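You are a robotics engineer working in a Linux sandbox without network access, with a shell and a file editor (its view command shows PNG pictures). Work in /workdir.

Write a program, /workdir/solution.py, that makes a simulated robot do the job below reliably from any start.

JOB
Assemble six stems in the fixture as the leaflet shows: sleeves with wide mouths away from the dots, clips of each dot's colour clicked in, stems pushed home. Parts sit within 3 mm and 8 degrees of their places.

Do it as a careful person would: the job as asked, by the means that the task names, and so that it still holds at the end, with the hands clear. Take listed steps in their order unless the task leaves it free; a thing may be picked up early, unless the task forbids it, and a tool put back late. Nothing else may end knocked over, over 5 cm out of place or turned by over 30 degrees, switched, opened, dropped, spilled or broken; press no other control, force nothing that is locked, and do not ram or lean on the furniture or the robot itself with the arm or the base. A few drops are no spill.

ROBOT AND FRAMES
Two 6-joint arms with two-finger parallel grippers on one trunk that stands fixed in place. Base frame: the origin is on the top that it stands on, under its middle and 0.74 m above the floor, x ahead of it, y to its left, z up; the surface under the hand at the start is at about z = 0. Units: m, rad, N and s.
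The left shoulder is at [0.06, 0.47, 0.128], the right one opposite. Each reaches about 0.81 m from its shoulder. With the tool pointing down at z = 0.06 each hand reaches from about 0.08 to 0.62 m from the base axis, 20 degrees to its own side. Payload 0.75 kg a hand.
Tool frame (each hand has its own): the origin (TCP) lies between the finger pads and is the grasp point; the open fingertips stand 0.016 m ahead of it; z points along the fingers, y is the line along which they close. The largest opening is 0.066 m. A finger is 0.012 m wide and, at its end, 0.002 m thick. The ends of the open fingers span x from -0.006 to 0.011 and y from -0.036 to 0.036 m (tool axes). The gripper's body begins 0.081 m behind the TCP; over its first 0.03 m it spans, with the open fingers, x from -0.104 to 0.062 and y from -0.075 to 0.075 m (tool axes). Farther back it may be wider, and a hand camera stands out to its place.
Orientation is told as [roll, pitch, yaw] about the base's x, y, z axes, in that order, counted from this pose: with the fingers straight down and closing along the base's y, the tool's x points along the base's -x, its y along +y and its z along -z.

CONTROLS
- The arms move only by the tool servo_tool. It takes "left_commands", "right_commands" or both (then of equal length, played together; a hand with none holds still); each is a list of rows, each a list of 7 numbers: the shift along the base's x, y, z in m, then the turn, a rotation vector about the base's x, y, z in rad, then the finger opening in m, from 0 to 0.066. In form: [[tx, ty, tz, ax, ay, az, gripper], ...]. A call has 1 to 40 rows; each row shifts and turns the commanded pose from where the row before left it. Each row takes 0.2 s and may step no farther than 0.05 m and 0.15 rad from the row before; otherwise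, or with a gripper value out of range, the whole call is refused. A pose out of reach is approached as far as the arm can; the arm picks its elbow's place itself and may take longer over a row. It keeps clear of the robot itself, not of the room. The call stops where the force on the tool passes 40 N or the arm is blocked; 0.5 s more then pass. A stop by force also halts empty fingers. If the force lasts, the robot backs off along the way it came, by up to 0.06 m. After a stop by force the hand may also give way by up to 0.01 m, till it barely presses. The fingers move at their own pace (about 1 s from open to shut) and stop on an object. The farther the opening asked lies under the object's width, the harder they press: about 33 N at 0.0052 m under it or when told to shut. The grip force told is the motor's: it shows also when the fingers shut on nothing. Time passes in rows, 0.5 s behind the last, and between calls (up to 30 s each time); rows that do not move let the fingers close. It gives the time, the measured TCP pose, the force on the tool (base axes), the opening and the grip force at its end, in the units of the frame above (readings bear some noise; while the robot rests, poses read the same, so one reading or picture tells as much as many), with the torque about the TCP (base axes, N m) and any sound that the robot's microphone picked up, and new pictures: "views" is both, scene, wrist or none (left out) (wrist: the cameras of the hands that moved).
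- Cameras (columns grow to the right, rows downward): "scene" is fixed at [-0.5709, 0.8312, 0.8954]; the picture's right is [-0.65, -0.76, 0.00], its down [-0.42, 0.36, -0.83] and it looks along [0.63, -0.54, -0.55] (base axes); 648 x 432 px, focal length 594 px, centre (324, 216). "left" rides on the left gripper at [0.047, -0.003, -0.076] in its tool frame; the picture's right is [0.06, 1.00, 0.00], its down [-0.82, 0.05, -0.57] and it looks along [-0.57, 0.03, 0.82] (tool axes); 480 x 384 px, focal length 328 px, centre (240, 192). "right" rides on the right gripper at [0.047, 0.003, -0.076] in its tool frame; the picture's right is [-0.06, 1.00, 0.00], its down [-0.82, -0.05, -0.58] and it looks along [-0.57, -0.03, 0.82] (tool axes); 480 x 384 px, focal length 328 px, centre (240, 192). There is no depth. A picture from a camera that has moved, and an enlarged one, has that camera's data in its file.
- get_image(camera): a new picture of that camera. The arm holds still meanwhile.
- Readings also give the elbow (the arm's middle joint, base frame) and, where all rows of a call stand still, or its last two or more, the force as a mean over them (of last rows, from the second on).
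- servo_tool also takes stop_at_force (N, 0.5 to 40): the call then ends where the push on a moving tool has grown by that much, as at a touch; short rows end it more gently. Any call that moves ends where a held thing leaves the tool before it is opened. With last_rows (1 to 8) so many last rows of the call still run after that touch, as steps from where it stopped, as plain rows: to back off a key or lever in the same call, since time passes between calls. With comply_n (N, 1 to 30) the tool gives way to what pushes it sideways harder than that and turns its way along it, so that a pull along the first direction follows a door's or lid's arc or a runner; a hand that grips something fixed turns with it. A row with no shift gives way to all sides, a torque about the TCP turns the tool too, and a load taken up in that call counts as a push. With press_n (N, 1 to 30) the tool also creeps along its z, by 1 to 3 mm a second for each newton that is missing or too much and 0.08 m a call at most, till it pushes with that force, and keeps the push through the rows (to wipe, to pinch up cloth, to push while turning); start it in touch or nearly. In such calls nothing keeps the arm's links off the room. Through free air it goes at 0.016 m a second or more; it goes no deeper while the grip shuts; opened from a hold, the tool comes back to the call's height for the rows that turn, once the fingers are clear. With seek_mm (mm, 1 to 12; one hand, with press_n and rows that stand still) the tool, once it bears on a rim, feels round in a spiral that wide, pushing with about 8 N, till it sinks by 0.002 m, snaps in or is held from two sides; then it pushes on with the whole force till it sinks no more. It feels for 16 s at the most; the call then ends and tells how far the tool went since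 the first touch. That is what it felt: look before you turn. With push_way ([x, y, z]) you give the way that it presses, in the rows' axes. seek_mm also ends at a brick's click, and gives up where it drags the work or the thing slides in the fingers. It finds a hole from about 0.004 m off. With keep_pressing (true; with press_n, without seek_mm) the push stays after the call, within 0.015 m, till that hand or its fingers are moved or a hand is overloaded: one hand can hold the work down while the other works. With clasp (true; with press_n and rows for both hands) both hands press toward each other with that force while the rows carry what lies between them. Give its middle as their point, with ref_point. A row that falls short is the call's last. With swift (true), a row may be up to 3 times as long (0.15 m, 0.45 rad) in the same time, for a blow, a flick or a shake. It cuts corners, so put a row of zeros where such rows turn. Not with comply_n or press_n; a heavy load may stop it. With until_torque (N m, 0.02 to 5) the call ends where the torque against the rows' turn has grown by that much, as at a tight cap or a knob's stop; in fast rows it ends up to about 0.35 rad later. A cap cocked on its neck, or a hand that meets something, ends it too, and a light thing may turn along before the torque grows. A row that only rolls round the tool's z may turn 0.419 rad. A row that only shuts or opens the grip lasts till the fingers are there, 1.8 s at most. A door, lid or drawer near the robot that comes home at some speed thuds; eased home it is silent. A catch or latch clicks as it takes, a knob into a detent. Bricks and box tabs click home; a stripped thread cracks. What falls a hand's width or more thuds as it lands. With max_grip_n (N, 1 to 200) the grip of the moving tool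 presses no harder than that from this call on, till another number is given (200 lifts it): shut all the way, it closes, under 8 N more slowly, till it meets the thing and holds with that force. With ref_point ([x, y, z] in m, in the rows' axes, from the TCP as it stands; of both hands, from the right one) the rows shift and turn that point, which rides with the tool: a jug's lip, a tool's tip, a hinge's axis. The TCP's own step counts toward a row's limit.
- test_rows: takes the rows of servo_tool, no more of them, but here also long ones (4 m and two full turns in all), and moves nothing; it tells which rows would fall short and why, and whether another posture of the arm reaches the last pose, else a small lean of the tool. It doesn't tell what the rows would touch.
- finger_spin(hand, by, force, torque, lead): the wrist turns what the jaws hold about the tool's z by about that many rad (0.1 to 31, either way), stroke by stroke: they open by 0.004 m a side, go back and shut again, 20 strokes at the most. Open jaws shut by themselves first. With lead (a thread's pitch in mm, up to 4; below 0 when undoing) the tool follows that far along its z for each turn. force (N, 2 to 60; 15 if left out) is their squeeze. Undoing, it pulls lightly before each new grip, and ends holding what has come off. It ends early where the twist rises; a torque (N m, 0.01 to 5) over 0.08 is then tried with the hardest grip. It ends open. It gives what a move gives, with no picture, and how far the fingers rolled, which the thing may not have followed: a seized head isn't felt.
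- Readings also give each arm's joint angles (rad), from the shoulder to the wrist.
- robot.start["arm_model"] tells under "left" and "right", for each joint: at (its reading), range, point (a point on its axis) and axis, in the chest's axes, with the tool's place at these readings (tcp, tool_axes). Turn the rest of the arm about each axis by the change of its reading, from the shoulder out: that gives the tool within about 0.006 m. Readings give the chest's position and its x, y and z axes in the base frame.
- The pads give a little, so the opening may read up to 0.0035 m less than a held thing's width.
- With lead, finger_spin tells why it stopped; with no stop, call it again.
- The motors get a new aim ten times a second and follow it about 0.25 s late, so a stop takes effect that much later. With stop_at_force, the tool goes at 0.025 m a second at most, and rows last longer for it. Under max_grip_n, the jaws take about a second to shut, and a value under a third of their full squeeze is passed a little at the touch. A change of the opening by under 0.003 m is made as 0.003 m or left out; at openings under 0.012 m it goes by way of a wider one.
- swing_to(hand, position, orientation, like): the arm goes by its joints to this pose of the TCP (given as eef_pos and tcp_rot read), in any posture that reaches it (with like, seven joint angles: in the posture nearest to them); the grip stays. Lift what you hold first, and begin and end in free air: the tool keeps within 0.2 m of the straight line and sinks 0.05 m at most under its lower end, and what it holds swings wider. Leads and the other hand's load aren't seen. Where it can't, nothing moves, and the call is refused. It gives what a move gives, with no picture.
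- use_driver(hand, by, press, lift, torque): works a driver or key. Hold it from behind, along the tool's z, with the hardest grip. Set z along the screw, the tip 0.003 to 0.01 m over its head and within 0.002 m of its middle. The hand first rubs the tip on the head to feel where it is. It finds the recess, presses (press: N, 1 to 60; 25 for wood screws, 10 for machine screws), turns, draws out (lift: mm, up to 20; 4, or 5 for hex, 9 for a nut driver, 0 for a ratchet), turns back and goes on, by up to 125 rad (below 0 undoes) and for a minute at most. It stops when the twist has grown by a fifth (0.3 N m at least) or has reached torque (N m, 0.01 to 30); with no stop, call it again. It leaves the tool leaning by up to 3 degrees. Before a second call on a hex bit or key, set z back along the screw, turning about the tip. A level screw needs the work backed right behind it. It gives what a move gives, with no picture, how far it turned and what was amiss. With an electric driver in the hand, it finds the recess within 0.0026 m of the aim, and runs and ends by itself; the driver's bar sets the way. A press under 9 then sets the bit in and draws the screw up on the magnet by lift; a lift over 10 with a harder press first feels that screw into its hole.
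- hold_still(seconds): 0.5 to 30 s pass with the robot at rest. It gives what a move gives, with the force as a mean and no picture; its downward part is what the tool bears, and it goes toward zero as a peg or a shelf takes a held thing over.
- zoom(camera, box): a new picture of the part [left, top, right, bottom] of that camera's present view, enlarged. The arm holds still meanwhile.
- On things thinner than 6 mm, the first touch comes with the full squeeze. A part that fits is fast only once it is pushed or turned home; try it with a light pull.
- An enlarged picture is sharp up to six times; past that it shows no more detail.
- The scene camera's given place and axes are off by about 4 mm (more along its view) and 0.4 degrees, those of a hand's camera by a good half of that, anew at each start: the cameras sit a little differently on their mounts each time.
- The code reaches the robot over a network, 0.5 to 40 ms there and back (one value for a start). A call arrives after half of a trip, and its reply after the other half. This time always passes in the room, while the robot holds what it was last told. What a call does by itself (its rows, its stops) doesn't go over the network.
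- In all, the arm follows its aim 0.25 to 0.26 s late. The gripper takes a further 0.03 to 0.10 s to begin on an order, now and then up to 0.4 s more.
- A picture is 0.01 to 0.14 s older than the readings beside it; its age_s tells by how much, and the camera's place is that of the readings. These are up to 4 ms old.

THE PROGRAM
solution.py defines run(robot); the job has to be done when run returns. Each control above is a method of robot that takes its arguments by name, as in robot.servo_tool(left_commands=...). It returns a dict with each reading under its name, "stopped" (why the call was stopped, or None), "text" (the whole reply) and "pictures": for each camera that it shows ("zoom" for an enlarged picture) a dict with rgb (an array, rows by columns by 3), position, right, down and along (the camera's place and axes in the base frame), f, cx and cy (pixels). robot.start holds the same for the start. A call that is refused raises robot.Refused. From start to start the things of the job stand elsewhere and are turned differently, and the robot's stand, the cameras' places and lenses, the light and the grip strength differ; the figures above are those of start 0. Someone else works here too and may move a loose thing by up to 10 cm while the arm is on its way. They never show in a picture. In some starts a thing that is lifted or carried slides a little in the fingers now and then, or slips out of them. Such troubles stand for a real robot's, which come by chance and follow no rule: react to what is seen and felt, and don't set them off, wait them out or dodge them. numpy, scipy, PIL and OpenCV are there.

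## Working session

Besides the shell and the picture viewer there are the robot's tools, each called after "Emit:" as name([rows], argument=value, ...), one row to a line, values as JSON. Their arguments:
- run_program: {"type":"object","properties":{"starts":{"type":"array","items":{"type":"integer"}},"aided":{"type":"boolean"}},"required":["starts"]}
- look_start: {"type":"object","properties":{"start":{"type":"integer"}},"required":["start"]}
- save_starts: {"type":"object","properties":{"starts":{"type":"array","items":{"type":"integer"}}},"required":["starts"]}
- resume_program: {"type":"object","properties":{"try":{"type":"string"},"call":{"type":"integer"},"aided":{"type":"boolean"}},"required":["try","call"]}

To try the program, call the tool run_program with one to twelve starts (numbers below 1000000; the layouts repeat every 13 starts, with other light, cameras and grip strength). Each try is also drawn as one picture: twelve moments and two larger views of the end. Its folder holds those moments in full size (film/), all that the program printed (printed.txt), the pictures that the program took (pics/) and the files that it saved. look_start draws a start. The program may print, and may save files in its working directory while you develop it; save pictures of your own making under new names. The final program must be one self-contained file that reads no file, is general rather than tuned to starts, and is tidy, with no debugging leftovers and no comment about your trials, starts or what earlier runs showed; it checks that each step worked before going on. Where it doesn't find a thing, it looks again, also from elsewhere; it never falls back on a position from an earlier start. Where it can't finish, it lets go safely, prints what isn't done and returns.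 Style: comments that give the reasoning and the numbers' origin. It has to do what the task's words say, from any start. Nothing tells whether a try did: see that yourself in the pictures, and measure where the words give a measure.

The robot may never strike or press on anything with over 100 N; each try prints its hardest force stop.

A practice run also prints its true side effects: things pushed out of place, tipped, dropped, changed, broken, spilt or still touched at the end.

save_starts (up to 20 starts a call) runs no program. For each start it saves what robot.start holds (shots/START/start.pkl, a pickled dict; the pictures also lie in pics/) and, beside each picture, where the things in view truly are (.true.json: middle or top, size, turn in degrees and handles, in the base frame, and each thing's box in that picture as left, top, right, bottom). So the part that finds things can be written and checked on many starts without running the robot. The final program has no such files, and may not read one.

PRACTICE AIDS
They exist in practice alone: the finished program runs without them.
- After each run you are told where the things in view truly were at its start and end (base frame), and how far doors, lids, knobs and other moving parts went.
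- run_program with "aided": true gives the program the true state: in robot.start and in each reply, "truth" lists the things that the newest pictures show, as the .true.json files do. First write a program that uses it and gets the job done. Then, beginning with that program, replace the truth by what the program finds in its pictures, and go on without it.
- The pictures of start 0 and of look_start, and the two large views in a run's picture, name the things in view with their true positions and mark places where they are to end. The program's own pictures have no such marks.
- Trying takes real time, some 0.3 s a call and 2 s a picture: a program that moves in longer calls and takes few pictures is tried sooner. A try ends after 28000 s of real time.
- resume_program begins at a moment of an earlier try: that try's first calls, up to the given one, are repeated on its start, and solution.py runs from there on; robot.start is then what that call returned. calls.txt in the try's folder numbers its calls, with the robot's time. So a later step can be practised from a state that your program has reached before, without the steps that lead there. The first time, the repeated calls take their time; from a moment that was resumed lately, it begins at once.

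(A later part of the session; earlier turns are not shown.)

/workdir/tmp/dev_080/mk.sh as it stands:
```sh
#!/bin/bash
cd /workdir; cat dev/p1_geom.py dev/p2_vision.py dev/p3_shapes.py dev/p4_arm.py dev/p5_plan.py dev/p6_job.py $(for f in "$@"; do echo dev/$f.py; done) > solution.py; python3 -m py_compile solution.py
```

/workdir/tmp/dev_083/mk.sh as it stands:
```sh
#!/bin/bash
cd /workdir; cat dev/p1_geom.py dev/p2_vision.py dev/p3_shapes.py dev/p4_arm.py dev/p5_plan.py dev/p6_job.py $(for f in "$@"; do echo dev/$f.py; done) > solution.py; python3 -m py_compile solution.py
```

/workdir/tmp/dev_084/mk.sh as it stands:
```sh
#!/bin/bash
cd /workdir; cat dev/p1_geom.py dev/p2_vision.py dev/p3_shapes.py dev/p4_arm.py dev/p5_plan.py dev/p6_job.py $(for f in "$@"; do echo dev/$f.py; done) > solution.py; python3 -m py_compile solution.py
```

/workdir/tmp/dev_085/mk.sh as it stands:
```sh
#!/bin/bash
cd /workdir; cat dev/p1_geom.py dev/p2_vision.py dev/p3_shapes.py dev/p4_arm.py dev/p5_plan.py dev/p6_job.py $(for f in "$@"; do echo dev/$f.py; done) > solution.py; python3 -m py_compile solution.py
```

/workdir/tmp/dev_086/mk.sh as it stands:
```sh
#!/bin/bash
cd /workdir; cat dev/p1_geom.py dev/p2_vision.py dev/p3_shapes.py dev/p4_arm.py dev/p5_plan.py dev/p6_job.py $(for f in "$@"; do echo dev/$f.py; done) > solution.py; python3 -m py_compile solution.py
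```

Emit:
run_program(starts=[500,501,502,503,504,505,506,507,508,509,510,511])

```text
start 500: the program ran to its end; ended at 1268 s after 855 calls; force stops 0; side effects: none; picture: runs/087_start500/film.png
truly, at the start (base frame, m): large grey sleeve middle [0.097, -0.259, 0.013], turned -104.0 degrees; thick orange stem middle [0.121, 0.318, 0.006], turned -147.0 degrees; large grey sleeve middle [0.241, -0.484, 0.013], turned 41.0 degrees; thick orange stem middle [0.143, 0.177, 0.006], turned 8.0 degrees; large grey sleeve middle [0.084, -0.012, 0.013], turned -95.0 degrees; thick orange stem middle [0.29, 0.297, 0.006], turned -91.0 degrees; large grey sleeve middle [0.327, -0.377, 0.013], turned 5.0 degrees; thick orange stem middle [0.34, 0.246, 0.006], turned -83.0 degrees; large grey sleeve middle [0.6, -0.349, 0.013], turned 52.0 degrees; thick orange stem middle [0.385, 0.297, 0.006], turned -89.0 degrees; large grey sleeve middle [0.419, -0.268, 0.013], turned 85.0 degrees; thick orange stem middle [0.453, 0.243, 0.006], turned -90.0 degrees; clip board middle [0.215, -0.249, 0.008], turned -88.0 degrees
truly, at the end (base frame, m): large grey sleeve middle [0.436, 0.001, 0.043], turned -90.0 degrees; thick orange stem middle [0.436, -0.031, 0.04], turned -90.0 degrees; large grey sleeve middle [0.291, 0.001, 0.043], turned -90.0 degrees; thick orange stem middle [0.388, -0.031, 0.04], turned -90.0 degrees; large grey sleeve middle [0.196, 0.001, 0.043], turned -90.0 degrees; thick orange stem middle [0.34, -0.031, 0.04], turned -90.0 degrees; large grey sleeve middle [0.388, 0.001, 0.043], turned -90.0 degrees; thick orange stem middle [0.243, -0.031, 0.04], turned -90.0 degrees; large grey sleeve middle [0.243, 0.001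, 0.043], turned -90.0 degrees; thick orange stem middle [0.291, -0.031, 0.04], turned -90.0 degrees; large grey sleeve middle [0.34, 0.001, 0.043], turned -90.0 degrees; thick orange stem middle [0.195, -0.031, 0.04], turned -90.0 degrees; red clip middle [0.196, -0.002, 0.055], turned -90.0 degrees; blue clip middle [0.34, -0.002, 0.055], turned -90.0 degrees; blue clip middle [0.243, -0.002, 0.055], turned -91.0 degrees; red clip middle [0.436, -0.002, 0.055], turned -90.0 degrees
All six stems are assembled.

start 501: the program ran to its end; ended at 1186 s after 838 calls; force stops 0; side effects: none; picture: runs/087_start501/film.png
truly, at the start (base frame, m): large grey sleeve middle [0.34, -0.191, 0.013], turned -87.0 degrees; thick orange stem middle [0.214, 0.333, 0.006], turned -96.0 degrees; large grey sleeve middle [0.303, -0.414, 0.013], turned 54.0 degrees; thick orange stem middle [0.147, 0.191, 0.006], turned -98.0 degrees; large grey sleeve middle [0.426, -0.428, 0.013], turned 1.0 degrees; thick orange stem middle [0.292, 0.357, 0.006], turned -86.0 degrees; large grey sleeve middle [-0.004, -0.236, 0.013], turned 74.0 degrees; thick orange stem middle [0.34, 0.399, 0.006], turned -94.0 degrees; large grey sleeve middle [0.432, -0.166, 0.013], turned -64.0 degrees; thick orange stem middle [0.385, 0.297, 0.006], turned -89.0 degrees; large grey sleeve middle [0.473, -0.281, 0.013], turned -168.0 degrees; thick orange stem middle [0.489, 0.413, 0.006], turned -91.0 degrees; clip board middle [0.2, -0.3, 0.008], turned -96.0 degrees; cordless inspection lamp middle [0.051, 0.739, 0.238], turned -145.0 degrees
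truly, at the end (base frame, m): large grey sleeve middle [0.387, 0.001, 0.043], turned -90.0 degrees; thick orange stem middle [0.435, -0.032, 0.04], turned -90.0 degrees; large grey sleeve middle [0.292, 0.001, 0.043], turned -90.0 degrees; thick orange stem middle [0.196, -0.031, 0.04], turned -90.0 degrees; large grey sleeve middle [0.244, 0.001, 0.043], turned -90.0 degrees; thick orange stem middle [0.339, -0.031, 0.04], turned -90.0 degrees; large grey sleeve middle [0.436, 0.001, 0.043], turned -90.0 degrees; thick orange stem middle [0.292, -0.031, 0.04], turned -90.0 degrees; large grey sleeve middle [0.195, 0.001, 0.043], turned -90.0 degrees; thick orange stem middle [0.387, -0.032, 0.04], turned -90.0 degrees; large grey sleeve middle [0.34, 0.001, 0.043], turned -90.0 degrees; thick orange stem middle [0.243, -0.031, 0.04], turned -90.0 degrees; red clip middle [0.436, -0.002, 0.055], turned -91.0 degrees; blue clip middle [0.244, -0.002, 0.055], turned -90.0 degrees; red clip middle [0.195, -0.002, 0.055], turned -89.0 degrees; clip board middle [0.2, -0.3, 0.008], turned -96.0 degrees
truly, parts that move: cordless inspection lamp switch slides from 0 (shut) to 2 (open) mm: -0 at the start, -0 to -0 on the way, -0 at the end
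Bay 2: the left arm did not get there.
Bay 2: the left arm did not get there.
All six stems are assembled.

start 502: the program ran to its end; ended at 1209 s after 797 calls; force stops 0; side effects: none; picture: runs/087_start502/film.png
truly, at the start (base frame, m): large grey sleeve middle [0.124, -0.052, 0.013], turned -92.0 degrees; thick orange stem middle [0.063, 0.259, 0.006], turned 161.0 degrees; large grey sleeve middle [0.513, -0.407, 0.013], turned 169.0 degrees; thick orange stem middle [0.483, 0.341, 0.006], turned 94.0 degrees; large grey sleeve middle [0.233, -0.137, 0.013], turned 1.0 degrees; thick orange stem middle [0.258, 0.307, 0.006], turned 86.0 degrees; large grey sleeve middle [0.412, -0.296, 0.013], turned -10.0 degrees; thick orange stem middle [0.352, 0.381, 0.006], turned -80.0 degrees; large grey sleeve middle [0.365, -0.172, 0.013], turned 132.0 degrees; thick orange stem middle [0.242, 0.121, 0.006], turned -167.0 degrees; large grey sleeve middle [-0.014, -0.213, 0.013], turned -111.0 degrees; thick orange stem middle [0.421, 0.289, 0.006], turned -90.0 degrees; clip board middle [0.211, -0.293, 0.008], turned -87.0 degrees; cordless inspection lamp middle [0.05, 0.739, 0.238], turned -145.0 degrees; cordless inspection lamp switch middle [0.053, 0.654, 0.032], slid to -0.0 (shut 0.0, open 0.002)
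truly, at the end (base frame, m): large grey sleeve middle [0.244, 0.001, 0.043], turned -90.0 degrees; thick orange stem middle [0.435, -0.031, 0.04], turned -90.0 degrees; large grey sleeve middle [0.339, 0.001, 0.043], turned -90.0 degrees; thick orange stem middle [0.243, -0.031, 0.04], turned -90.0 degrees; large grey sleeve middle [0.195, 0.001, 0.043], turned -90.0 degrees; thick orange stem middle [0.388, -0.031, 0.04], turned -90.0 degrees; large grey sleeve middle [0.292, 0.001, 0.043], turned -90.0 degrees; thick orange stem middle [0.339, -0.031, 0.04], turned -90.0 degrees; large grey sleeve middle [0.388, 0.001, 0.043], turned -90.0 degrees; thick orange stem middle [0.196, -0.031, 0.04], turned -90.0 degrees; large grey sleeve middle [0.436, 0.001, 0.043], turned -90.0 degrees; thick orange stem middle [0.292, -0.031, 0.04], turned -90.0 degrees; red clip middle [0.436, -0.002, 0.055], turned -91.0 degrees; blue clip middle [0.244, -0.002, 0.055], turned -90.0 degrees; red clip middle [0.195, -0.002, 0.055], turned -90.0 degrees; clip board middle [0.211, -0.293, 0.008], turned -87.0 degrees
truly, parts that move: cordless inspection lamp switch slides from 0 (shut) to 2 (open) mm: -0 at the start, -0 to -0 on the way, -0 at the end
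Bay 3: the right arm did not get there.
All six stems are assembled.

start 503: the program ran to its end; ended at 1222 s after 825 calls; force stops 0; side effects: none; picture: runs/087_start503/film.png
truly, at the start (base frame, m): large grey sleeve middle [0.327, -0.224, 0.013], turned -85.0 degrees; thick orange stem middle [0.268, 0.287, 0.006], turned -93.0 degrees; large grey sleeve middle [0.479, -0.308, 0.013], turned 93.0 degrees; thick orange stem middle [0.078, 0.176, 0.006], turned -110.0 degrees; large grey sleeve middle [0.433, -0.175, 0.013], turned 3.0 degrees; thick orange stem middle [0.338, 0.295, 0.006], turned -75.0 degrees; large grey sleeve middle [0.069, -0.139, 0.013], turned -172.0 degrees; thick orange stem middle [0.287, 0.117, 0.006], turned -169.0 degrees; large grey sleeve middle [0.581, -0.301, 0.013], turned -158.0 degrees; thick orange stem middle [0.457, 0.25, 0.006], turned -83.0 degrees; large grey sleeve middle [0.493, -0.45, 0.013], turned -60.0 degrees; thick orange stem middle [0.564, 0.396, 0.006], turned -67.0 degrees; clip board middle [0.25, -0.268, 0.008], turned -93.0 degrees; cordless inspection lamp middle [0.1, 0.739, 0.238], turned -145.0 degrees
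truly, at the end (base frame, m): large grey sleeve middle [0.486, 0.001, 0.043], turned -90.0 degrees; thick orange stem middle [0.292, -0.031, 0.04], turned -90.0 degrees; large grey sleeve middle [0.437, 0.001, 0.043], turned -90.0 degrees; thick orange stem middle [0.486, -0.031, 0.04], turned -90.0 degrees; large grey sleeve middle [0.39, 0.001, 0.043], turned -90.0 degrees; thick orange stem middle [0.436, -0.031, 0.04], turned -90.0 degrees; large grey sleeve middle [0.245, 0.001, 0.043], turned -90.0 degrees; thick orange stem middle [0.244, -0.031, 0.04], turned -90.0 degrees; large grey sleeve middle [0.293, 0.001, 0.043], turned -90.0 degrees; thick orange stem middle [0.39, -0.031, 0.04], turned -90.0 degrees; large grey sleeve middle [0.341, 0.001, 0.043], turned -90.0 degrees; thick orange stem middle [0.34, -0.031, 0.04], turned -90.0 degrees; red clip middle [0.245, -0.002, 0.055], turned -90.0 degrees; green clip middle [0.341, -0.002, 0.055], turned -90.0 degrees; blue clip middle [0.293, -0.002, 0.055], turned -91.0 degrees; green clip middle [0.437, -0.002, 0.055], turned -92.0 degrees
Bay 4: the stem is stuck.
All six stems are assembled.

start 504: the program ran to its end; ended at 1364 s after 904 calls; force stops 0; side effects: none; picture: runs/087_start504/film.png
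truly, at the start (base frame, m): large grey sleeve middle [0.437, -0.165, 0.013], turned 161.0 degrees; thick orange stem middle [0.165, 0.208, 0.006], turned -171.0 degrees; large grey sleeve middle [0.443, -0.481, 0.013], turned 164.0 degrees; thick orange stem middle [0.18, 0.32, 0.006], turned -170.0 degrees; large grey sleeve middle [0.577, -0.33, 0.013], turned 145.0 degrees; thick orange stem middle [0.352, 0.216, 0.006], turned -88.0 degrees; large grey sleeve middle [0.332, -0.372, 0.013], turned -23.0 degrees; thick orange stem middle [0.61, 0.337, 0.006], turned -61.0 degrees; large grey sleeve middle [0.378, -0.253, 0.013], turned -3.0 degrees; thick orange stem middle [0.425, 0.277, 0.006], turned -79.0 degrees; large grey sleeve middle [0.259, -0.463, 0.013], turned -7.0 degrees; thick orange stem middle [0.491, 0.27, 0.006], turned -87.0 degrees; cordless inspection lamp middle [0.101, 0.739, 0.238], turned -145.0 degrees; clip board middle [0.171, -0.3, 0.008], turned -80.0 degrees
truly, at the end (base frame, m): large grey sleeve middle [0.245, 0.001, 0.043], turned -90.0 degrees; thick orange stem middle [0.485, -0.032, 0.04], turned -90.0 degrees; large grey sleeve middle [0.294, 0.001, 0.043], turned -90.0 degrees; thick orange stem middle [0.246, -0.031, 0.04], turned -90.0 degrees; large grey sleeve middle [0.438, 0.001, 0.043], turned -90.0 degrees; thick orange stem middle [0.39, -0.032, 0.04], turned -90.0 degrees; large grey sleeve middle [0.485, 0.001, 0.043], turned -90.0 degrees; thick orange stem middle [0.341, -0.031, 0.04], turned -90.0 degrees; large grey sleeve middle [0.39, 0.001, 0.043], turned -90.0 degrees; thick orange stem middle [0.437, -0.032, 0.04], turned -90.0 degrees; large grey sleeve middle [0.342, 0.001, 0.043], turned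 -90.0 degrees; thick orange stem middle [0.294, -0.031, 0.04], turned -90.0 degrees; red clip middle [0.485, -0.002, 0.055], turned -92.0 degrees; blue clip middle [0.294, -0.002, 0.055], turned -89.0 degrees; green clip middle [0.342, -0.002, 0.055], turned -88.0 degrees; red clip middle [0.245, -0.002, 0.055], turned -90.0 degrees
Bay 4: the sleeve does not sit in its cradle.
Bay 6: the sleeve does not sit in its cradle.
All six stems are assembled.

start 505: the program ran to its end; ended at 1272 s after 855 calls; force stops 0; side effects: none; picture: runs/087_start505/film.png
truly, at the start (base frame, m): large grey sleeve middle [0.286, -0.317, 0.013], turned -89.0 degrees; thick orange stem middle [0.12, 0.106, 0.006], turned -109.0 degrees; large grey sleeve middle [0.424, -0.494, 0.013], turned 14.0 degrees; thick orange stem middle [0.139, 0.348, 0.006], turned -1.0 degrees; large grey sleeve middle [0.314, -0.17, 0.013], turned 106.0 degrees; thick orange stem middle [0.298, 0.337, 0.006], turned -89.0 degrees; large grey sleeve middle [0.412, -0.265, 0.013], turned -111.0 degrees; thick orange stem middle [0.376, 0.203, 0.006], turned -83.0 degrees; large grey sleeve middle [0.112, -0.124, 0.013], turned -170.0 degrees; thick orange stem middle [0.489, 0.347, 0.006], turned -96.0 degrees; large grey sleeve middle [0.538, -0.356, 0.013], turned -140.0 degrees; thick orange stem middle [0.439, 0.307, 0.006], turned -91.0 degrees; clip board middle [0.202, -0.318, 0.008], turned -89.0 degrees; cordless inspection lamp middle [0.051, 0.739, 0.238], turned -145.0 degrees
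truly, at the end (base frame, m): large grey sleeve middle [0.291, 0.001, 0.043], turned -90.0 degrees; thick orange stem middle [0.195, -0.031, 0.04], turned -90.0 degrees; large grey sleeve middle [0.244, 0.001, 0.043], turned -90.0 degrees; thick orange stem middle [0.435, -0.031, 0.04], turned -90.0 degrees; large grey sleeve middle [0.388, 0.001, 0.043], turned -90.0 degrees; thick orange stem middle [0.244, -0.031, 0.04], turned -90.0 degrees; large grey sleeve middle [0.339, 0.001, 0.043], turned -90.0 degrees; thick orange stem middle [0.291, -0.031, 0.04], turned -90.0 degrees; large grey sleeve middle [0.195, 0.001, 0.043], turned -90.0 degrees; thick orange stem middle [0.387, -0.032, 0.04], turned -90.0 degrees; large grey sleeve middle [0.436, 0.001, 0.043], turned -90.0 degrees; thick orange stem middle [0.339, -0.031, 0.04], turned -90.0 degrees; red clip middle [0.436, -0.002, 0.055], turned -91.0 degrees; blue clip middle [0.244, -0.002, 0.055], turned -92.0 degrees; red clip middle [0.195, -0.002, 0.055], turned -90.0 degrees; clip board middle [0.202, -0.318, 0.008], turned -89.0 degrees
Bay 1: the sleeve is caught on the posts.
Bay 1: the right arm did not get there.
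Bay 1: the right arm did not get there.
Bay 1: the right arm did not get there.
All six stems are assembled.

start 506: the program ran to its end; ended at 1247 s after 864 calls; force stops 0; side effects: none; picture: runs/087_start506/film.png
truly, at the start (base frame, m): large grey sleeve middle [0.16, 0.09, 0.013], turned 22.0 degrees; thick orange stem middle [0.231, 0.296, 0.006], turned -92.0 degrees; large grey sleeve middle [0.21, -0.442, 0.013], turned -69.0 degrees; thick orange stem middle [0.286, 0.333, 0.006], turned -87.0 degrees; large grey sleeve middle [0.442, -0.167, 0.013], turned 39.0 degrees; thick orange stem middle [0.131, 0.272, 0.006], turned -109.0 degrees; large grey sleeve middle [0.382, -0.389, 0.013], turned 80.0 degrees; thick orange stem middle [0.342, 0.348, 0.006], turned -94.0 degrees; large grey sleeve middle [0.515, -0.35, 0.013], turned 2.0 degrees; thick orange stem middle [0.419, 0.236, 0.006], turned -90.0 degrees; large grey sleeve middle [0.479, -0.439, 0.013], turned -148.0 degrees; thick orange stem middle [0.55, 0.424, 0.006], turned -7.0 degrees; clip board middle [0.146, -0.231, 0.008], turned -73.0 degrees
truly, at the end (base frame, m): large grey sleeve middle [0.245, 0.001, 0.043], turned -90.0 degrees; thick orange stem middle [0.486, -0.031, 0.04], turned -90.0 degrees; large grey sleeve middle [0.485, 0.001, 0.043], turned -90.0 degrees; thick orange stem middle [0.246, -0.031, 0.04], turned -90.0 degrees; large grey sleeve middle [0.294, 0.001, 0.043], turned -90.0 degrees; thick orange stem middle [0.437, -0.031, 0.04], turned -90.0 degrees; large grey sleeve middle [0.438, 0.001, 0.043], turned -90.0 degrees; thick orange stem middle [0.39, -0.031, 0.04], turned -90.0 degrees; large grey sleeve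 middle [0.39, 0.001, 0.043], turned -90.0 degrees; thick orange stem middle [0.341, -0.031, 0.04], turned -90.0 degrees; large grey sleeve middle [0.341, 0.001, 0.043], turned -90.0 degrees; thick orange stem middle [0.294, -0.031, 0.04], turned -90.0 degrees; red clip middle [0.245, -0.002, 0.055], turned -91.0 degrees; green clip middle [0.438, -0.002, 0.055], turned -88.0 degrees; blue clip middle [0.294, -0.002, 0.055], turned -90.0 degrees; green clip middle [0.341, -0.002, 0.055], turned -89.0 degrees
All six stems are assembled.

start 507: the program ran to its end; ended at 1263 s after 868 calls; force stops 0; side effects: none; picture: runs/087_start507/film.png
truly, at the start (base frame, m): large grey sleeve middle [0.15, -0.043, 0.013], turned -97.0 degrees; thick orange stem middle [0.12, 0.244, 0.006], turned -117.0 degrees; large grey sleeve middle [0.324, -0.347, 0.013], turned 94.0 degrees; thick orange stem middle [0.29, 0.396, 0.006], turned -93.0 degrees; large grey sleeve middle [0.423, -0.181, 0.013], turned 158.0 degrees; thick orange stem middle [0.339, 0.298, 0.006], turned -86.0 degrees; large grey sleeve middle [0.09, -0.271, 0.013], turned 151.0 degrees; thick orange stem middle [0.388, 0.274, 0.006], turned -94.0 degrees; large grey sleeve middle [0.515, -0.309, 0.013], turned -99.0 degrees; thick orange stem middle [0.432, 0.308, 0.006], turned -90.0 degrees; large grey sleeve middle [0.434, -0.407, 0.013], turned -80.0 degrees; thick orange stem middle [0.557, 0.338, 0.006], turned 38.0 degrees; clip board middle [0.25, -0.259, 0.008], turned -93.0 degrees
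truly, at the end (base frame, m): large grey sleeve middle [0.246, 0.001, 0.043], turned -90.0 degrees; thick orange stem middle [0.485, -0.032, 0.04], turned -90.0 degrees; large grey sleeve middle [0.438, 0.001, 0.043], turned -90.0 degrees; thick orange stem middle [0.391, -0.032, 0.04], turned -90.0 degrees; large grey sleeve middle [0.39, 0.001, 0.043], turned -90.0 degrees; thick orange stem middle [0.438, -0.032, 0.04], turned -90.0 degrees; large grey sleeve middle [0.485, 0.001, 0.043], turned -90.0 degrees; thick orange stem middle [0.341, -0.031, 0.04], turned -90.0 degrees; large grey sleeve middle [0.293, 0.001, 0.043], turned -90.0 degrees; thick orange stem middle [0.293, -0.031, 0.04], turned -90.0 degrees; large grey sleeve middle [0.342, 0.001, 0.043], turned -90.0 degrees; thick orange stem middle [0.245, -0.031, 0.04], turned -90.0 degrees; red clip middle [0.246, -0.002, 0.055], turned -89.0 degrees; green clip middle [0.342, -0.002, 0.055], turned -90.0 degrees; blue clip middle [0.293, -0.002, 0.055], turned -91.0 degrees; green clip middle [0.438, -0.002, 0.055], turned -90.0 degrees
Bay 2: the sleeve does not sit in its cradle.
All six stems are assembled.

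start 508: the program ran to its end; ended at 1255 s after 803 calls; force stops 0; side effects: none; picture: runs/087_start508/film.png
truly, at the start (base frame, m): large grey sleeve middle [0.074, -0.227, 0.013], turned -80.0 degrees; thick orange stem middle [0.154, 0.187, 0.006], turned 85.0 degrees; large grey sleeve middle [0.488, -0.247, 0.013], turned 178.0 degrees; thick orange stem middle [0.256, 0.203, 0.006], turned -73.0 degrees; large grey sleeve middle [0.308, -0.311, 0.013], turned 91.0 degrees; thick orange stem middle [0.324, 0.309, 0.006], turned -88.0 degrees; large grey sleeve middle [0.451, -0.364, 0.013], turned -81.0 degrees; thick orange stem middle [0.372, 0.349, 0.006], turned -86.0 degrees; large grey sleeve middle [0.455, -0.14, 0.013], turned -10.0 degrees; thick orange stem middle [0.42, 0.225, 0.006], turned -92.0 degrees; large grey sleeve middle [0.246, -0.498, 0.013], turned -120.0 degrees; thick orange stem middle [0.598, 0.341, 0.006], turned -114.0 degrees; red clip middle [0.242, -0.184, 0.02], turned -92.0 degrees; blue clip middle [0.239, -0.26, 0.02], turned -92.0 degrees; green clip middle [0.236, -0.336, 0.02], turned -92.0 degrees; blue clip middle [0.237, -0.298, 0.02], turned -92.0 degrees
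truly, at the end (base frame, m): large grey sleeve middle [0.486, 0.001, 0.043], turned -90.0 degrees; thick orange stem middle [0.246, -0.031, 0.04], turned -90.0 degrees; large grey sleeve middle [0.438, 0.001, 0.043], turned -90.0 degrees; thick orange stem middle [0.294, -0.031, 0.04], turned -90.0 degrees; large grey sleeve middle [0.39, 0.001, 0.043], turned -90.0 degrees; thick orange stem middle [0.438, -0.031, 0.04], turned -90.0 degrees; large grey sleeve middle [0.341, 0.001, 0.043], turned -90.0 degrees; thick orange stem middle [0.39, -0.032, 0.04], turned -90.0 degrees; large grey sleeve middle [0.245, 0.001, 0.043], turned -90.0 degrees; thick orange stem middle [0.341, -0.031, 0.04], turned -90.0 degrees; large grey sleeve middle [0.294, 0.001, 0.043], turned -90.0 degrees; thick orange stem middle [0.486, -0.032, 0.04], turned -90.0 degrees; red clip middle [0.486, -0.002, 0.055], turned -89.0 degrees; blue clip middle [0.39, -0.002, 0.055], turned -91.0 degrees; green clip middle [0.341, -0.002, 0.055], turned -92.0 degrees; blue clip middle [0.294, -0.002, 0.055], turned -88.0 degrees
All six stems are assembled.

start 509: the program ran to its end; ended at 1203 s after 819 calls; force stops 0; side effects: none; picture: runs/087_start509/film.png
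truly, at the start (base frame, m): large grey sleeve middle [0.073, -0.16, 0.013], turned 55.0 degrees; thick orange stem middle [0.043, 0.183, 0.006], turned -173.0 degrees; large grey sleeve middle [0.438, -0.38, 0.013], turned 99.0 degrees; thick orange stem middle [0.231, 0.299, 0.006], turned -88.0 degrees; large grey sleeve middle [0.361, -0.236, 0.013], turned 166.0 degrees; thick orange stem middle [0.272, 0.311, 0.006], turned -92.0 degrees; large grey sleeve middle [0.269, -0.23, 0.013], turned -86.0 degrees; thick orange stem middle [0.335, 0.272, 0.006], turned -91.0 degrees; large grey sleeve middle [0.3, -0.131, 0.013], turned 11.0 degrees; thick orange stem middle [0.174, 0.379, 0.006], turned -92.0 degrees; large grey sleeve middle [0.307, -0.378, 0.013], turned 96.0 degrees; thick orange stem middle [0.519, 0.357, 0.006], turned 52.0 degrees; red clip middle [0.208, -0.199, 0.02], turned -91.0 degrees; red clip middle [0.207, -0.237, 0.02], turned -91.0 degrees; clip board middle [0.207, -0.294, 0.008], turned -91.0 degrees
truly, at the end (base frame, m): large grey sleeve middle [0.243, 0.001, 0.043], turned -90.0 degrees; thick orange stem middle [0.195, -0.031, 0.04], turned -90.0 degrees; large grey sleeve middle [0.339, 0.001, 0.043], turned -90.0 degrees; thick orange stem middle [0.387, -0.031, 0.04], turned -90.0 degrees; large grey sleeve middle [0.436, 0.001, 0.043], turned -90.0 degrees; thick orange stem middle [0.243, -0.031, 0.04], turned -90.0 degrees; large grey sleeve middle [0.387, 0.001, 0.043], turned -90.0 degrees; thick orange stem middle [0.339, -0.031, 0.04], turned -90.0 degrees; large grey sleeve middle [0.195, 0.001, 0.043], turned -90.0 degrees; thick orange stem middle [0.436, -0.031, 0.04], turned -90.0 degrees; large grey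 sleeve middle [0.291, 0.001, 0.043], turned -90.0 degrees; thick orange stem middle [0.29, -0.031, 0.04], turned -90.0 degrees; red clip middle [0.195, -0.002, 0.055], turned -91.0 degrees; blue clip middle [0.339, -0.002, 0.055], turned -89.0 degrees; green clip middle [0.291, -0.002, 0.055], turned -90.0 degrees; blue clip middle [0.243, -0.002, 0.055], turned -87.0 degrees
All six stems are assembled.

start 510: the program ran to its end; ended at 1334 s after 916 calls; force stops 0; side effects: none; picture: runs/087_start510/film.png
truly, at the start (base frame, m): large grey sleeve middle [0.507, -0.415, 0.013], turned -106.0 degrees; thick orange stem middle [0.267, 0.216, 0.006], turned -79.0 degrees; large grey sleeve middle [0.286, -0.46, 0.013], turned 99.0 degrees; thick orange stem middle [0.106, 0.294, 0.006], turned -112.0 degrees; large grey sleeve middle [0.368, -0.251, 0.013], turned -110.0 degrees; thick orange stem middle [0.325, 0.276, 0.006], turned -88.0 degrees; large grey sleeve middle [0.409, -0.4, 0.013], turned -53.0 degrees; thick orange stem middle [0.38, 0.224, 0.006], turned -85.0 degrees; large grey sleeve middle [0.638, -0.296, 0.013], turned -16.0 degrees; thick orange stem middle [0.447, 0.332, 0.006], turned -94.0 degrees; large grey sleeve middle [0.444, -0.264, 0.013], turned -91.0 degrees; thick orange stem middle [0.64, 0.338, 0.006], turned -54.0 degrees; clip board middle [0.147, -0.288, 0.008], turned -70.0 degrees
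truly, at the end (base frame, m): large grey sleeve middle [0.293, 0.001, 0.043], turned -90.0 degrees; thick orange stem middle [0.245, -0.031, 0.04], turned -90.0 degrees; large grey sleeve middle [0.245, 0.001, 0.043], turned -90.0 degrees; thick orange stem middle [0.484, -0.031, 0.04], turned -90.0 degrees; large grey sleeve middle [0.437, 0.001, 0.043], turned -90.0 degrees; thick orange stem middle [0.438, -0.031, 0.04], turned -90.0 degrees; large grey sleeve middle [0.341, 0.001, 0.043], turned -90.0 degrees; thick orange stem middle [0.293, -0.031, 0.04], turned -90.0 degrees; large grey sleeve middle [0.485, 0.001, 0.043], turned -90.0 degrees; thick orange stem middle [0.342, -0.031, 0.04], turned -90.0 degrees; large grey sleeve middle [0.389, 0.001, 0.043], turned -90.0 degrees; thick orange stem middle [0.389, -0.031, 0.04], turned -90.0 degrees; red clip middle [0.245, -0.002, 0.055], turned -90.0 degrees; blue clip middle [0.293, -0.002, 0.055], turned -90.0 degrees; green clip middle [0.341, -0.002, 0.055], turned -91.0 degrees; red clip middle [0.485, -0.002, 0.055], turned -91.0 degrees
All six stems are assembled.

start 511: the program ran to its end; ended at 1372 s after 902 calls; force stops 0; side effects: none; picture: runs/087_start511/film.png
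truly, at the start (base frame, m): large grey sleeve middle [0.272, -0.191, 0.013], turned -84.0 degrees; thick orange stem middle [0.206, 0.293, 0.006], turned -91.0 degrees; large grey sleeve middle [0.0, -0.272, 0.013], turned 98.0 degrees; thick orange stem middle [0.245, 0.304, 0.006], turned -90.0 degrees; large grey sleeve middle [0.494, -0.407, 0.013], turned 162.0 degrees; thick orange stem middle [0.097, 0.195, 0.006], turned 129.0 degrees; large grey sleeve middle [0.405, -0.497, 0.013], turned -14.0 degrees; thick orange stem middle [0.312, 0.252, 0.006], turned -93.0 degrees; large grey sleeve middle [0.389, -0.231, 0.013], turned -32.0 degrees; thick orange stem middle [0.374, 0.32, 0.006], turned -95.0 degrees; large grey sleeve middle [0.294, -0.335, 0.013], turned 179.0 degrees; thick orange stem middle [0.483, 0.374, 0.006], turned 114.0 degrees; clip board middle [0.178, -0.273, 0.008], turned -93.0 degrees; cordless inspection lamp middle [0.051, 0.739, 0.238], turned -145.0 degrees
truly, at the end (base frame, m): large grey sleeve middle [0.388, 0.001, 0.043], turned -90.0 degrees; thick orange stem middle [0.435, -0.032, 0.04], turned -90.0 degrees; large grey sleeve middle [0.435, 0.001, 0.043], turned -90.0 degrees; thick orange stem middle [0.195, -0.031, 0.04], turned -90.0 degrees; large grey sleeve middle [0.291, 0.001, 0.043], turned -90.0 degrees; thick orange stem middle [0.244, -0.031, 0.04], turned -90.0 degrees; large grey sleeve middle [0.195, 0.001, 0.043], turned -90.0 degrees; thick orange stem middle [0.388, -0.032, 0.04], turned -90.0 degrees; large grey sleeve middle [0.34, 0.001, 0.043], turned -90.0 degrees; thick orange stem middle [0.34, -0.031, 0.04], turned -90.0 degrees; large grey sleeve middle [0.243, 0.001, 0.043],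 turned -90.0 degrees; thick orange stem middle [0.291, -0.031, 0.04], turned -90.0 degrees; red clip middle [0.435, -0.002, 0.055], turned -91.0 degrees; blue clip middle [0.34, -0.002, 0.055], turned -91.0 degrees; blue clip middle [0.243, -0.002, 0.055], turned -90.0 degrees; green clip middle [0.291, -0.002, 0.055], turned -92.0 degrees
Bay 6: the fingers did not close on the sleeve.
Bay 6: the red clip has slipped out.
Bay 6: something is in the way to the red clip.
Bay 6: something is in the way to the red clip.
All six stems are assembled.
```

```bash
cd /workdir; cat tmp/fin.py; python3 tmp/fin.py 087; ls runs/087_start500 runs/087_start500/film; ls runs/087_start500/pics | tail -8; head -3 runs/087_start505/calls.txt | cut -c1-300
```

```text
import sys,glob
for r in sorted(glob.glob(f'/workdir/runs/{sys.argv[1]}*')):
    for l in open(r+'/log.txt'):
        if 'FINAL' in l:
            L=eval(l[l.index('FINAL')+6:]); L=sorted([t for t in L if t[1][2]>28 and t[1][2]<60],key=lambda t:t[1][0])
            print(r[-3:], *[k+':'+','.join(str(t[3]) for t in L if t[0].endswith(k)) for k in ('sle','cli','ste')])
runs/087_start500:
calls.txt
film
film.png
pics
printed.txt
solution.py

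runs/087_start500/film:
00_0s.png
01_42s.png
02_92s.png
03_142s.png
04_213s.png
05_303s.png
06_420s.png
07_584s.png
08_806s.png
09_942s.png
10_1101s.png
11_1268s.png
901_left.json
901_left.png
904_left.json
904_left.png
907_left.json
907_left.png
910_left.json
910_left.png
1 2.0 s servo_tool
2 3.4 s servo_tool
3 3.4 s get_imageTraceback (most recent call last):
  File "/workdir/tmp/fin.py", line 3, in <module>
    for l in open(r+'/log.txt'):
             ~~~~^^^^^^^^^^^^^^
FileNotFoundError: [Errno 2] No such file or directory: '/workdir/runs/087_start500/log.txt'
```

```bash
cd /workdir; python3 - <<'E'
import glob,cv2,numpy as np,re
ims=[]
for r in sorted(glob.glob('runs/087_start*')):
    P=sorted(glob.glob(r+'/pics/*_left.png'),key=lambda p:int(re.findall(r'(\d+)_left',p)[0]))
    row=[cv2.resize(cv2.imread(p),None,fx=0.62,fy=0.62,interpolation=cv2.INTER_AREA) for p in P[-6:]]
    row=np.hstack(row); cv2.putText(row,r[-3:],(4,20),0,0.7,(0,0,255),2); ims.append(row)
cv2.imwrite('tmp/a.png',np.vstack(ims[:6])); cv2.imwrite('tmp/b.png',np.vstack(ims[6:]))
E
```

```text
(no output)
```

View /workdir/tmp/a.png

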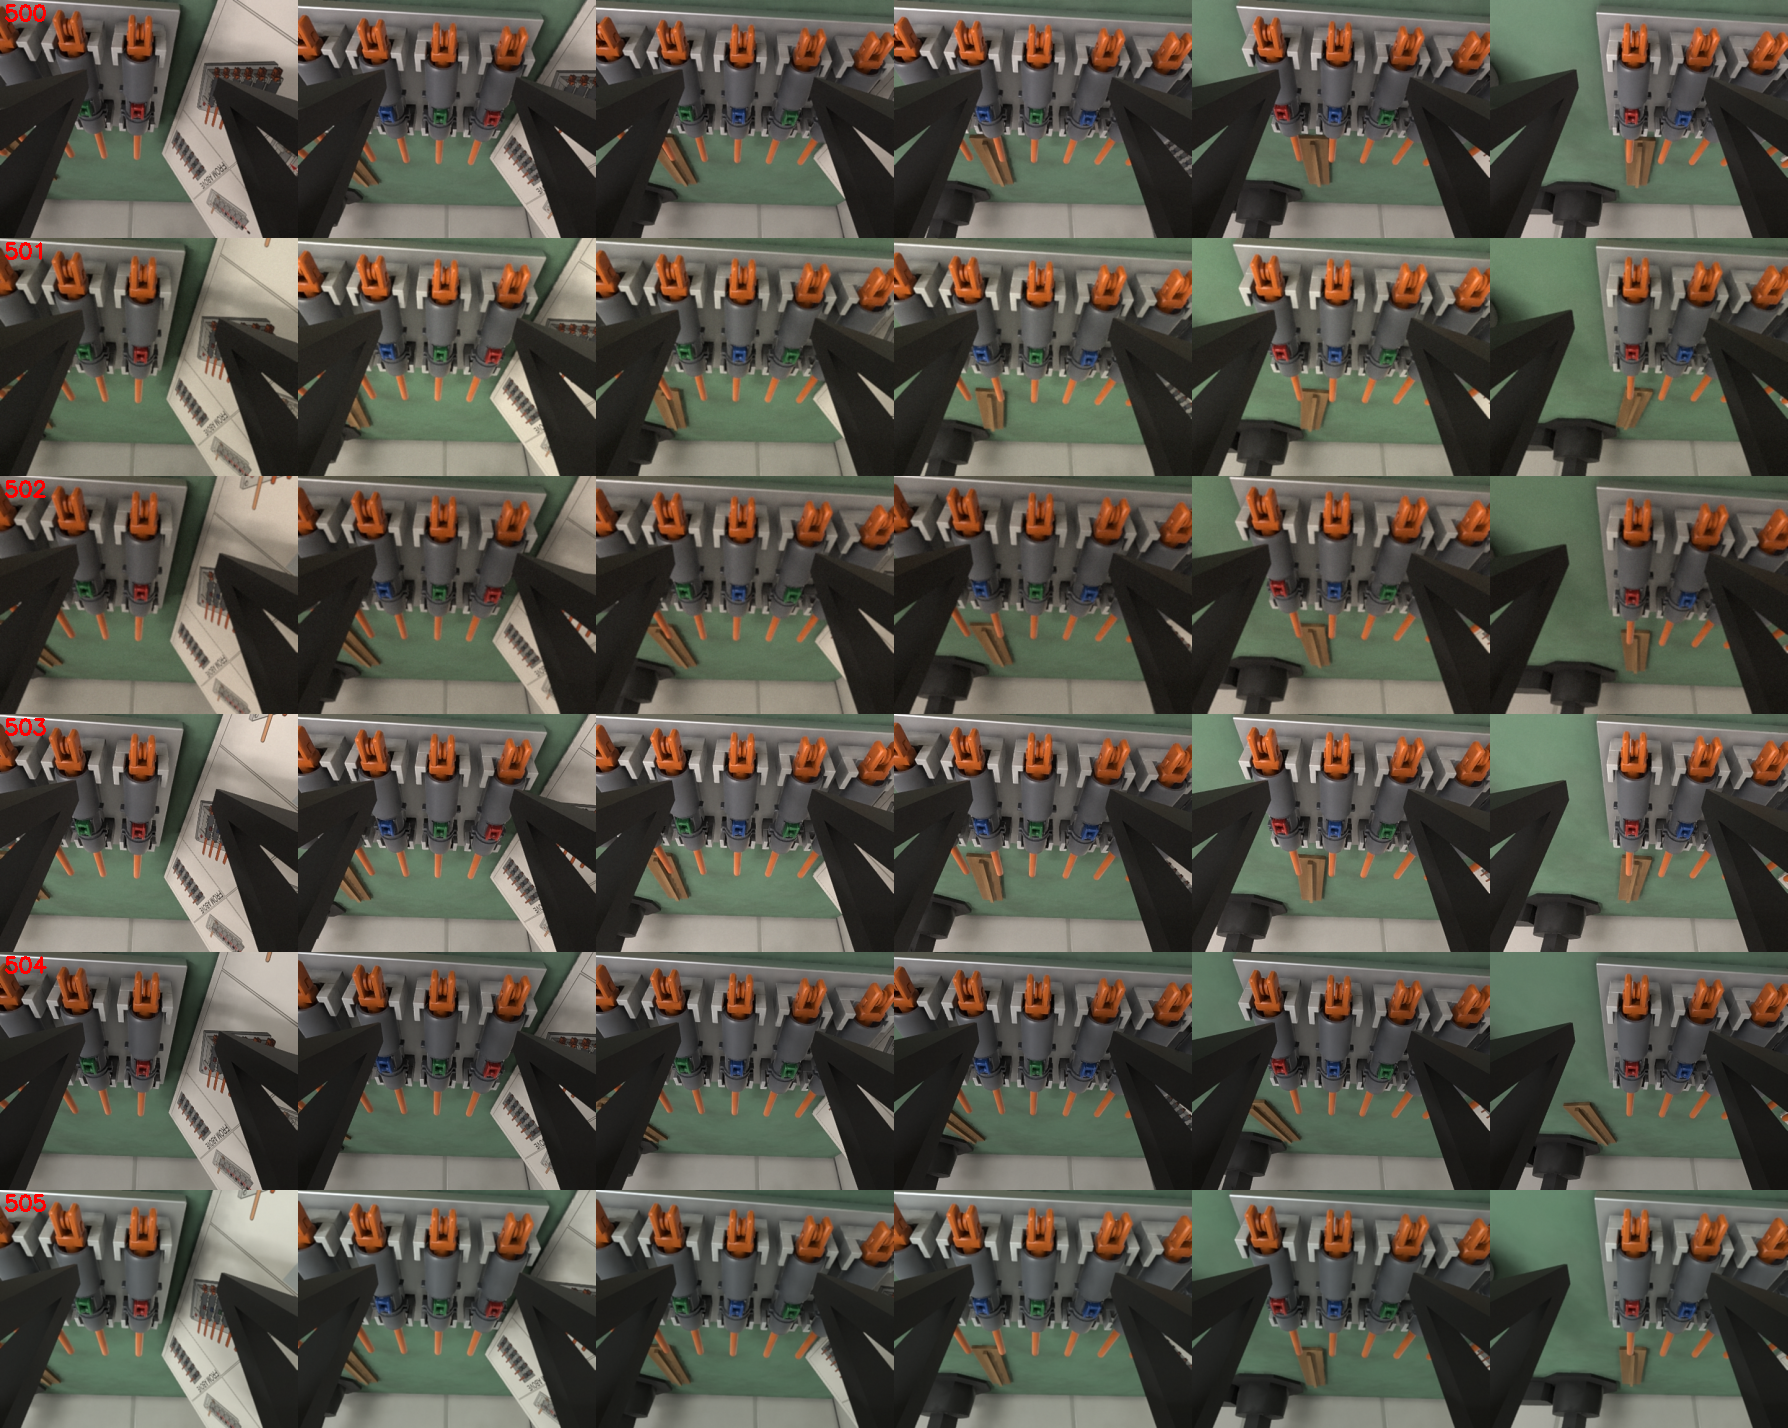

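View /workdir/tmp/b.png

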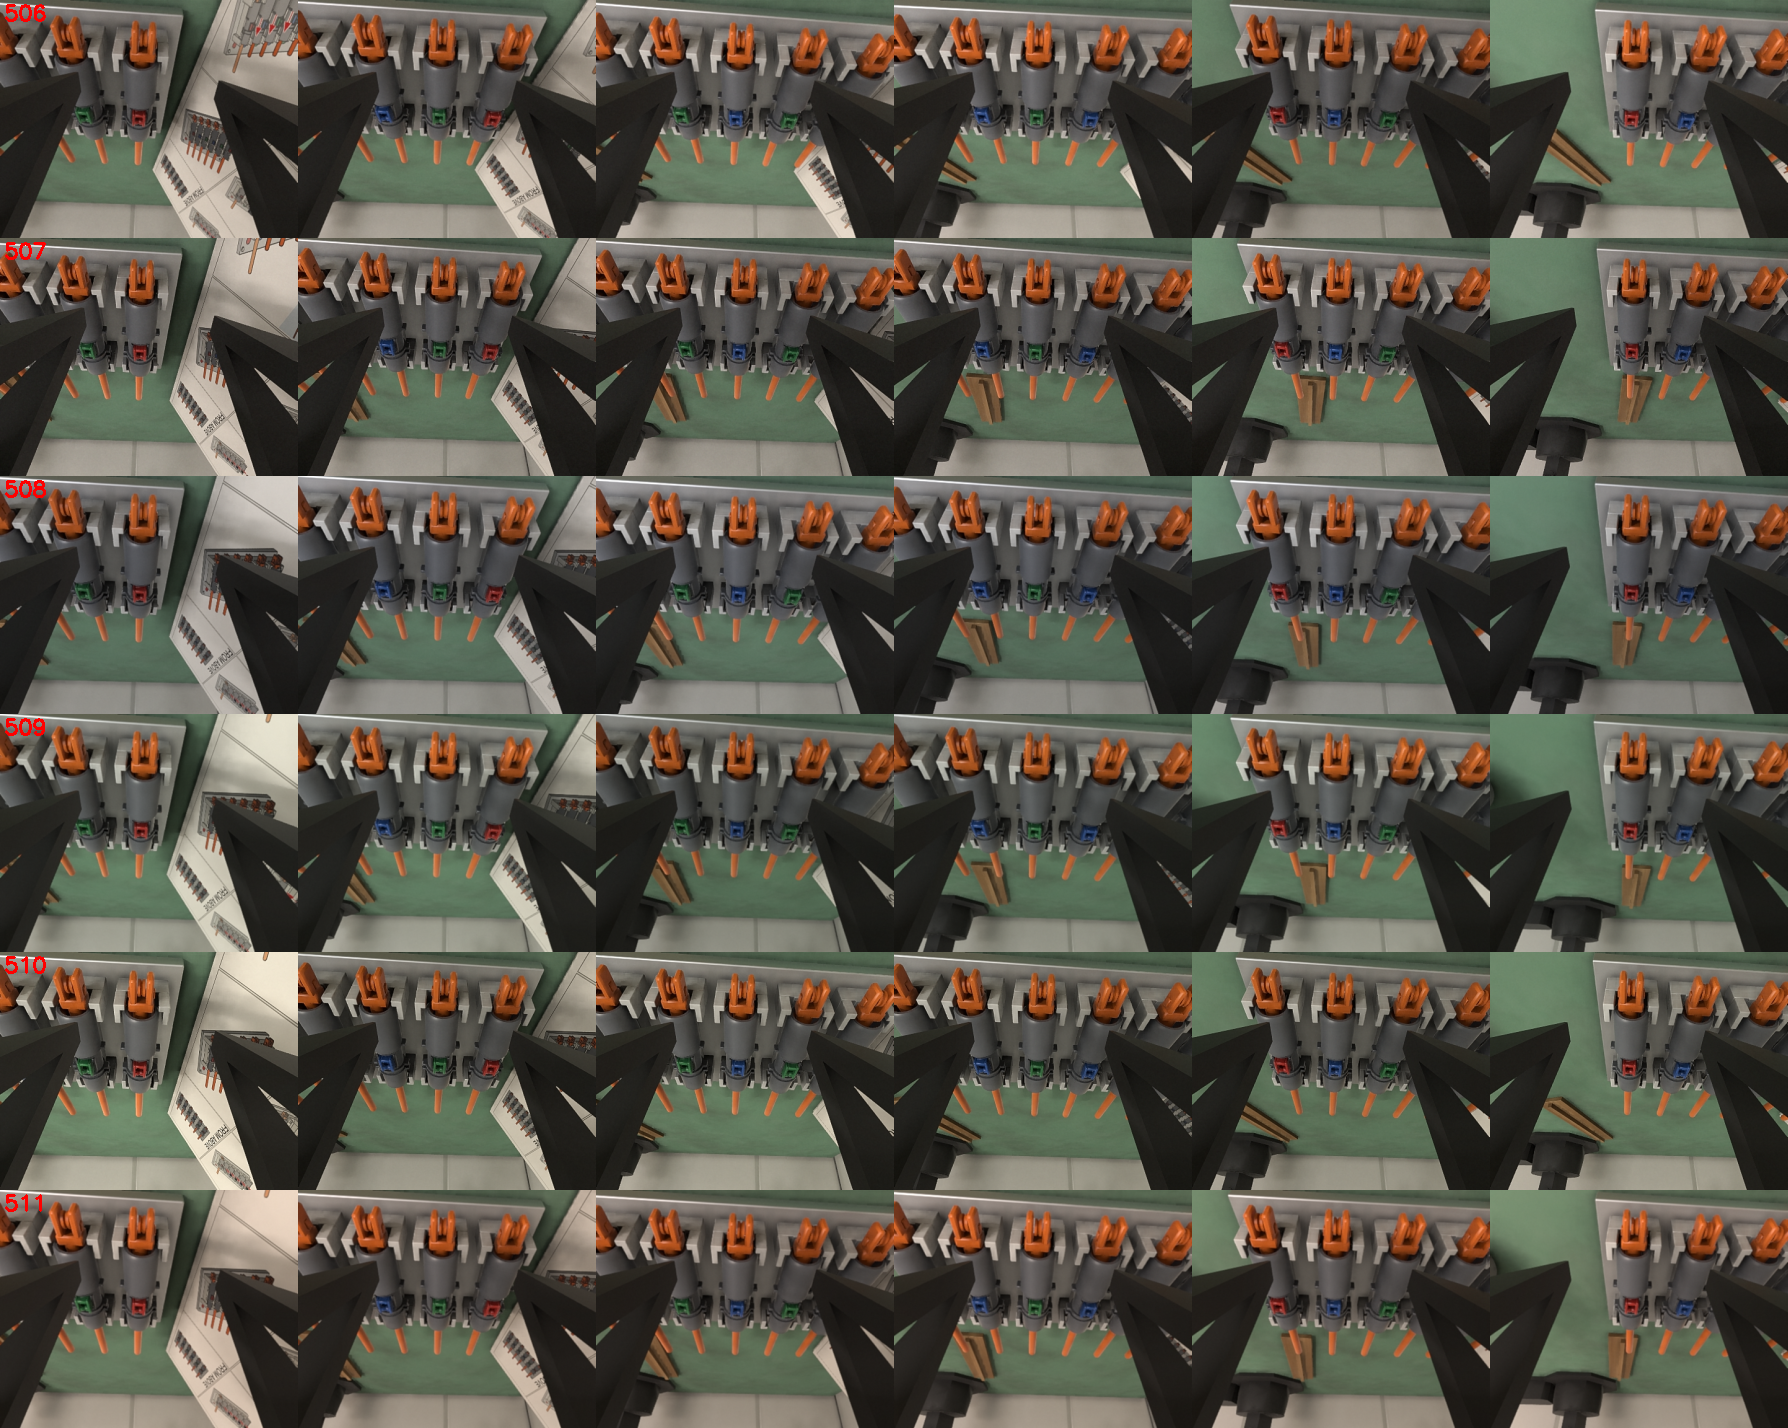

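```bash
cd /workdir; cmp solution.py tmp/final_b.py && dev/mk.sh hooks
```

```text
(no output)
```

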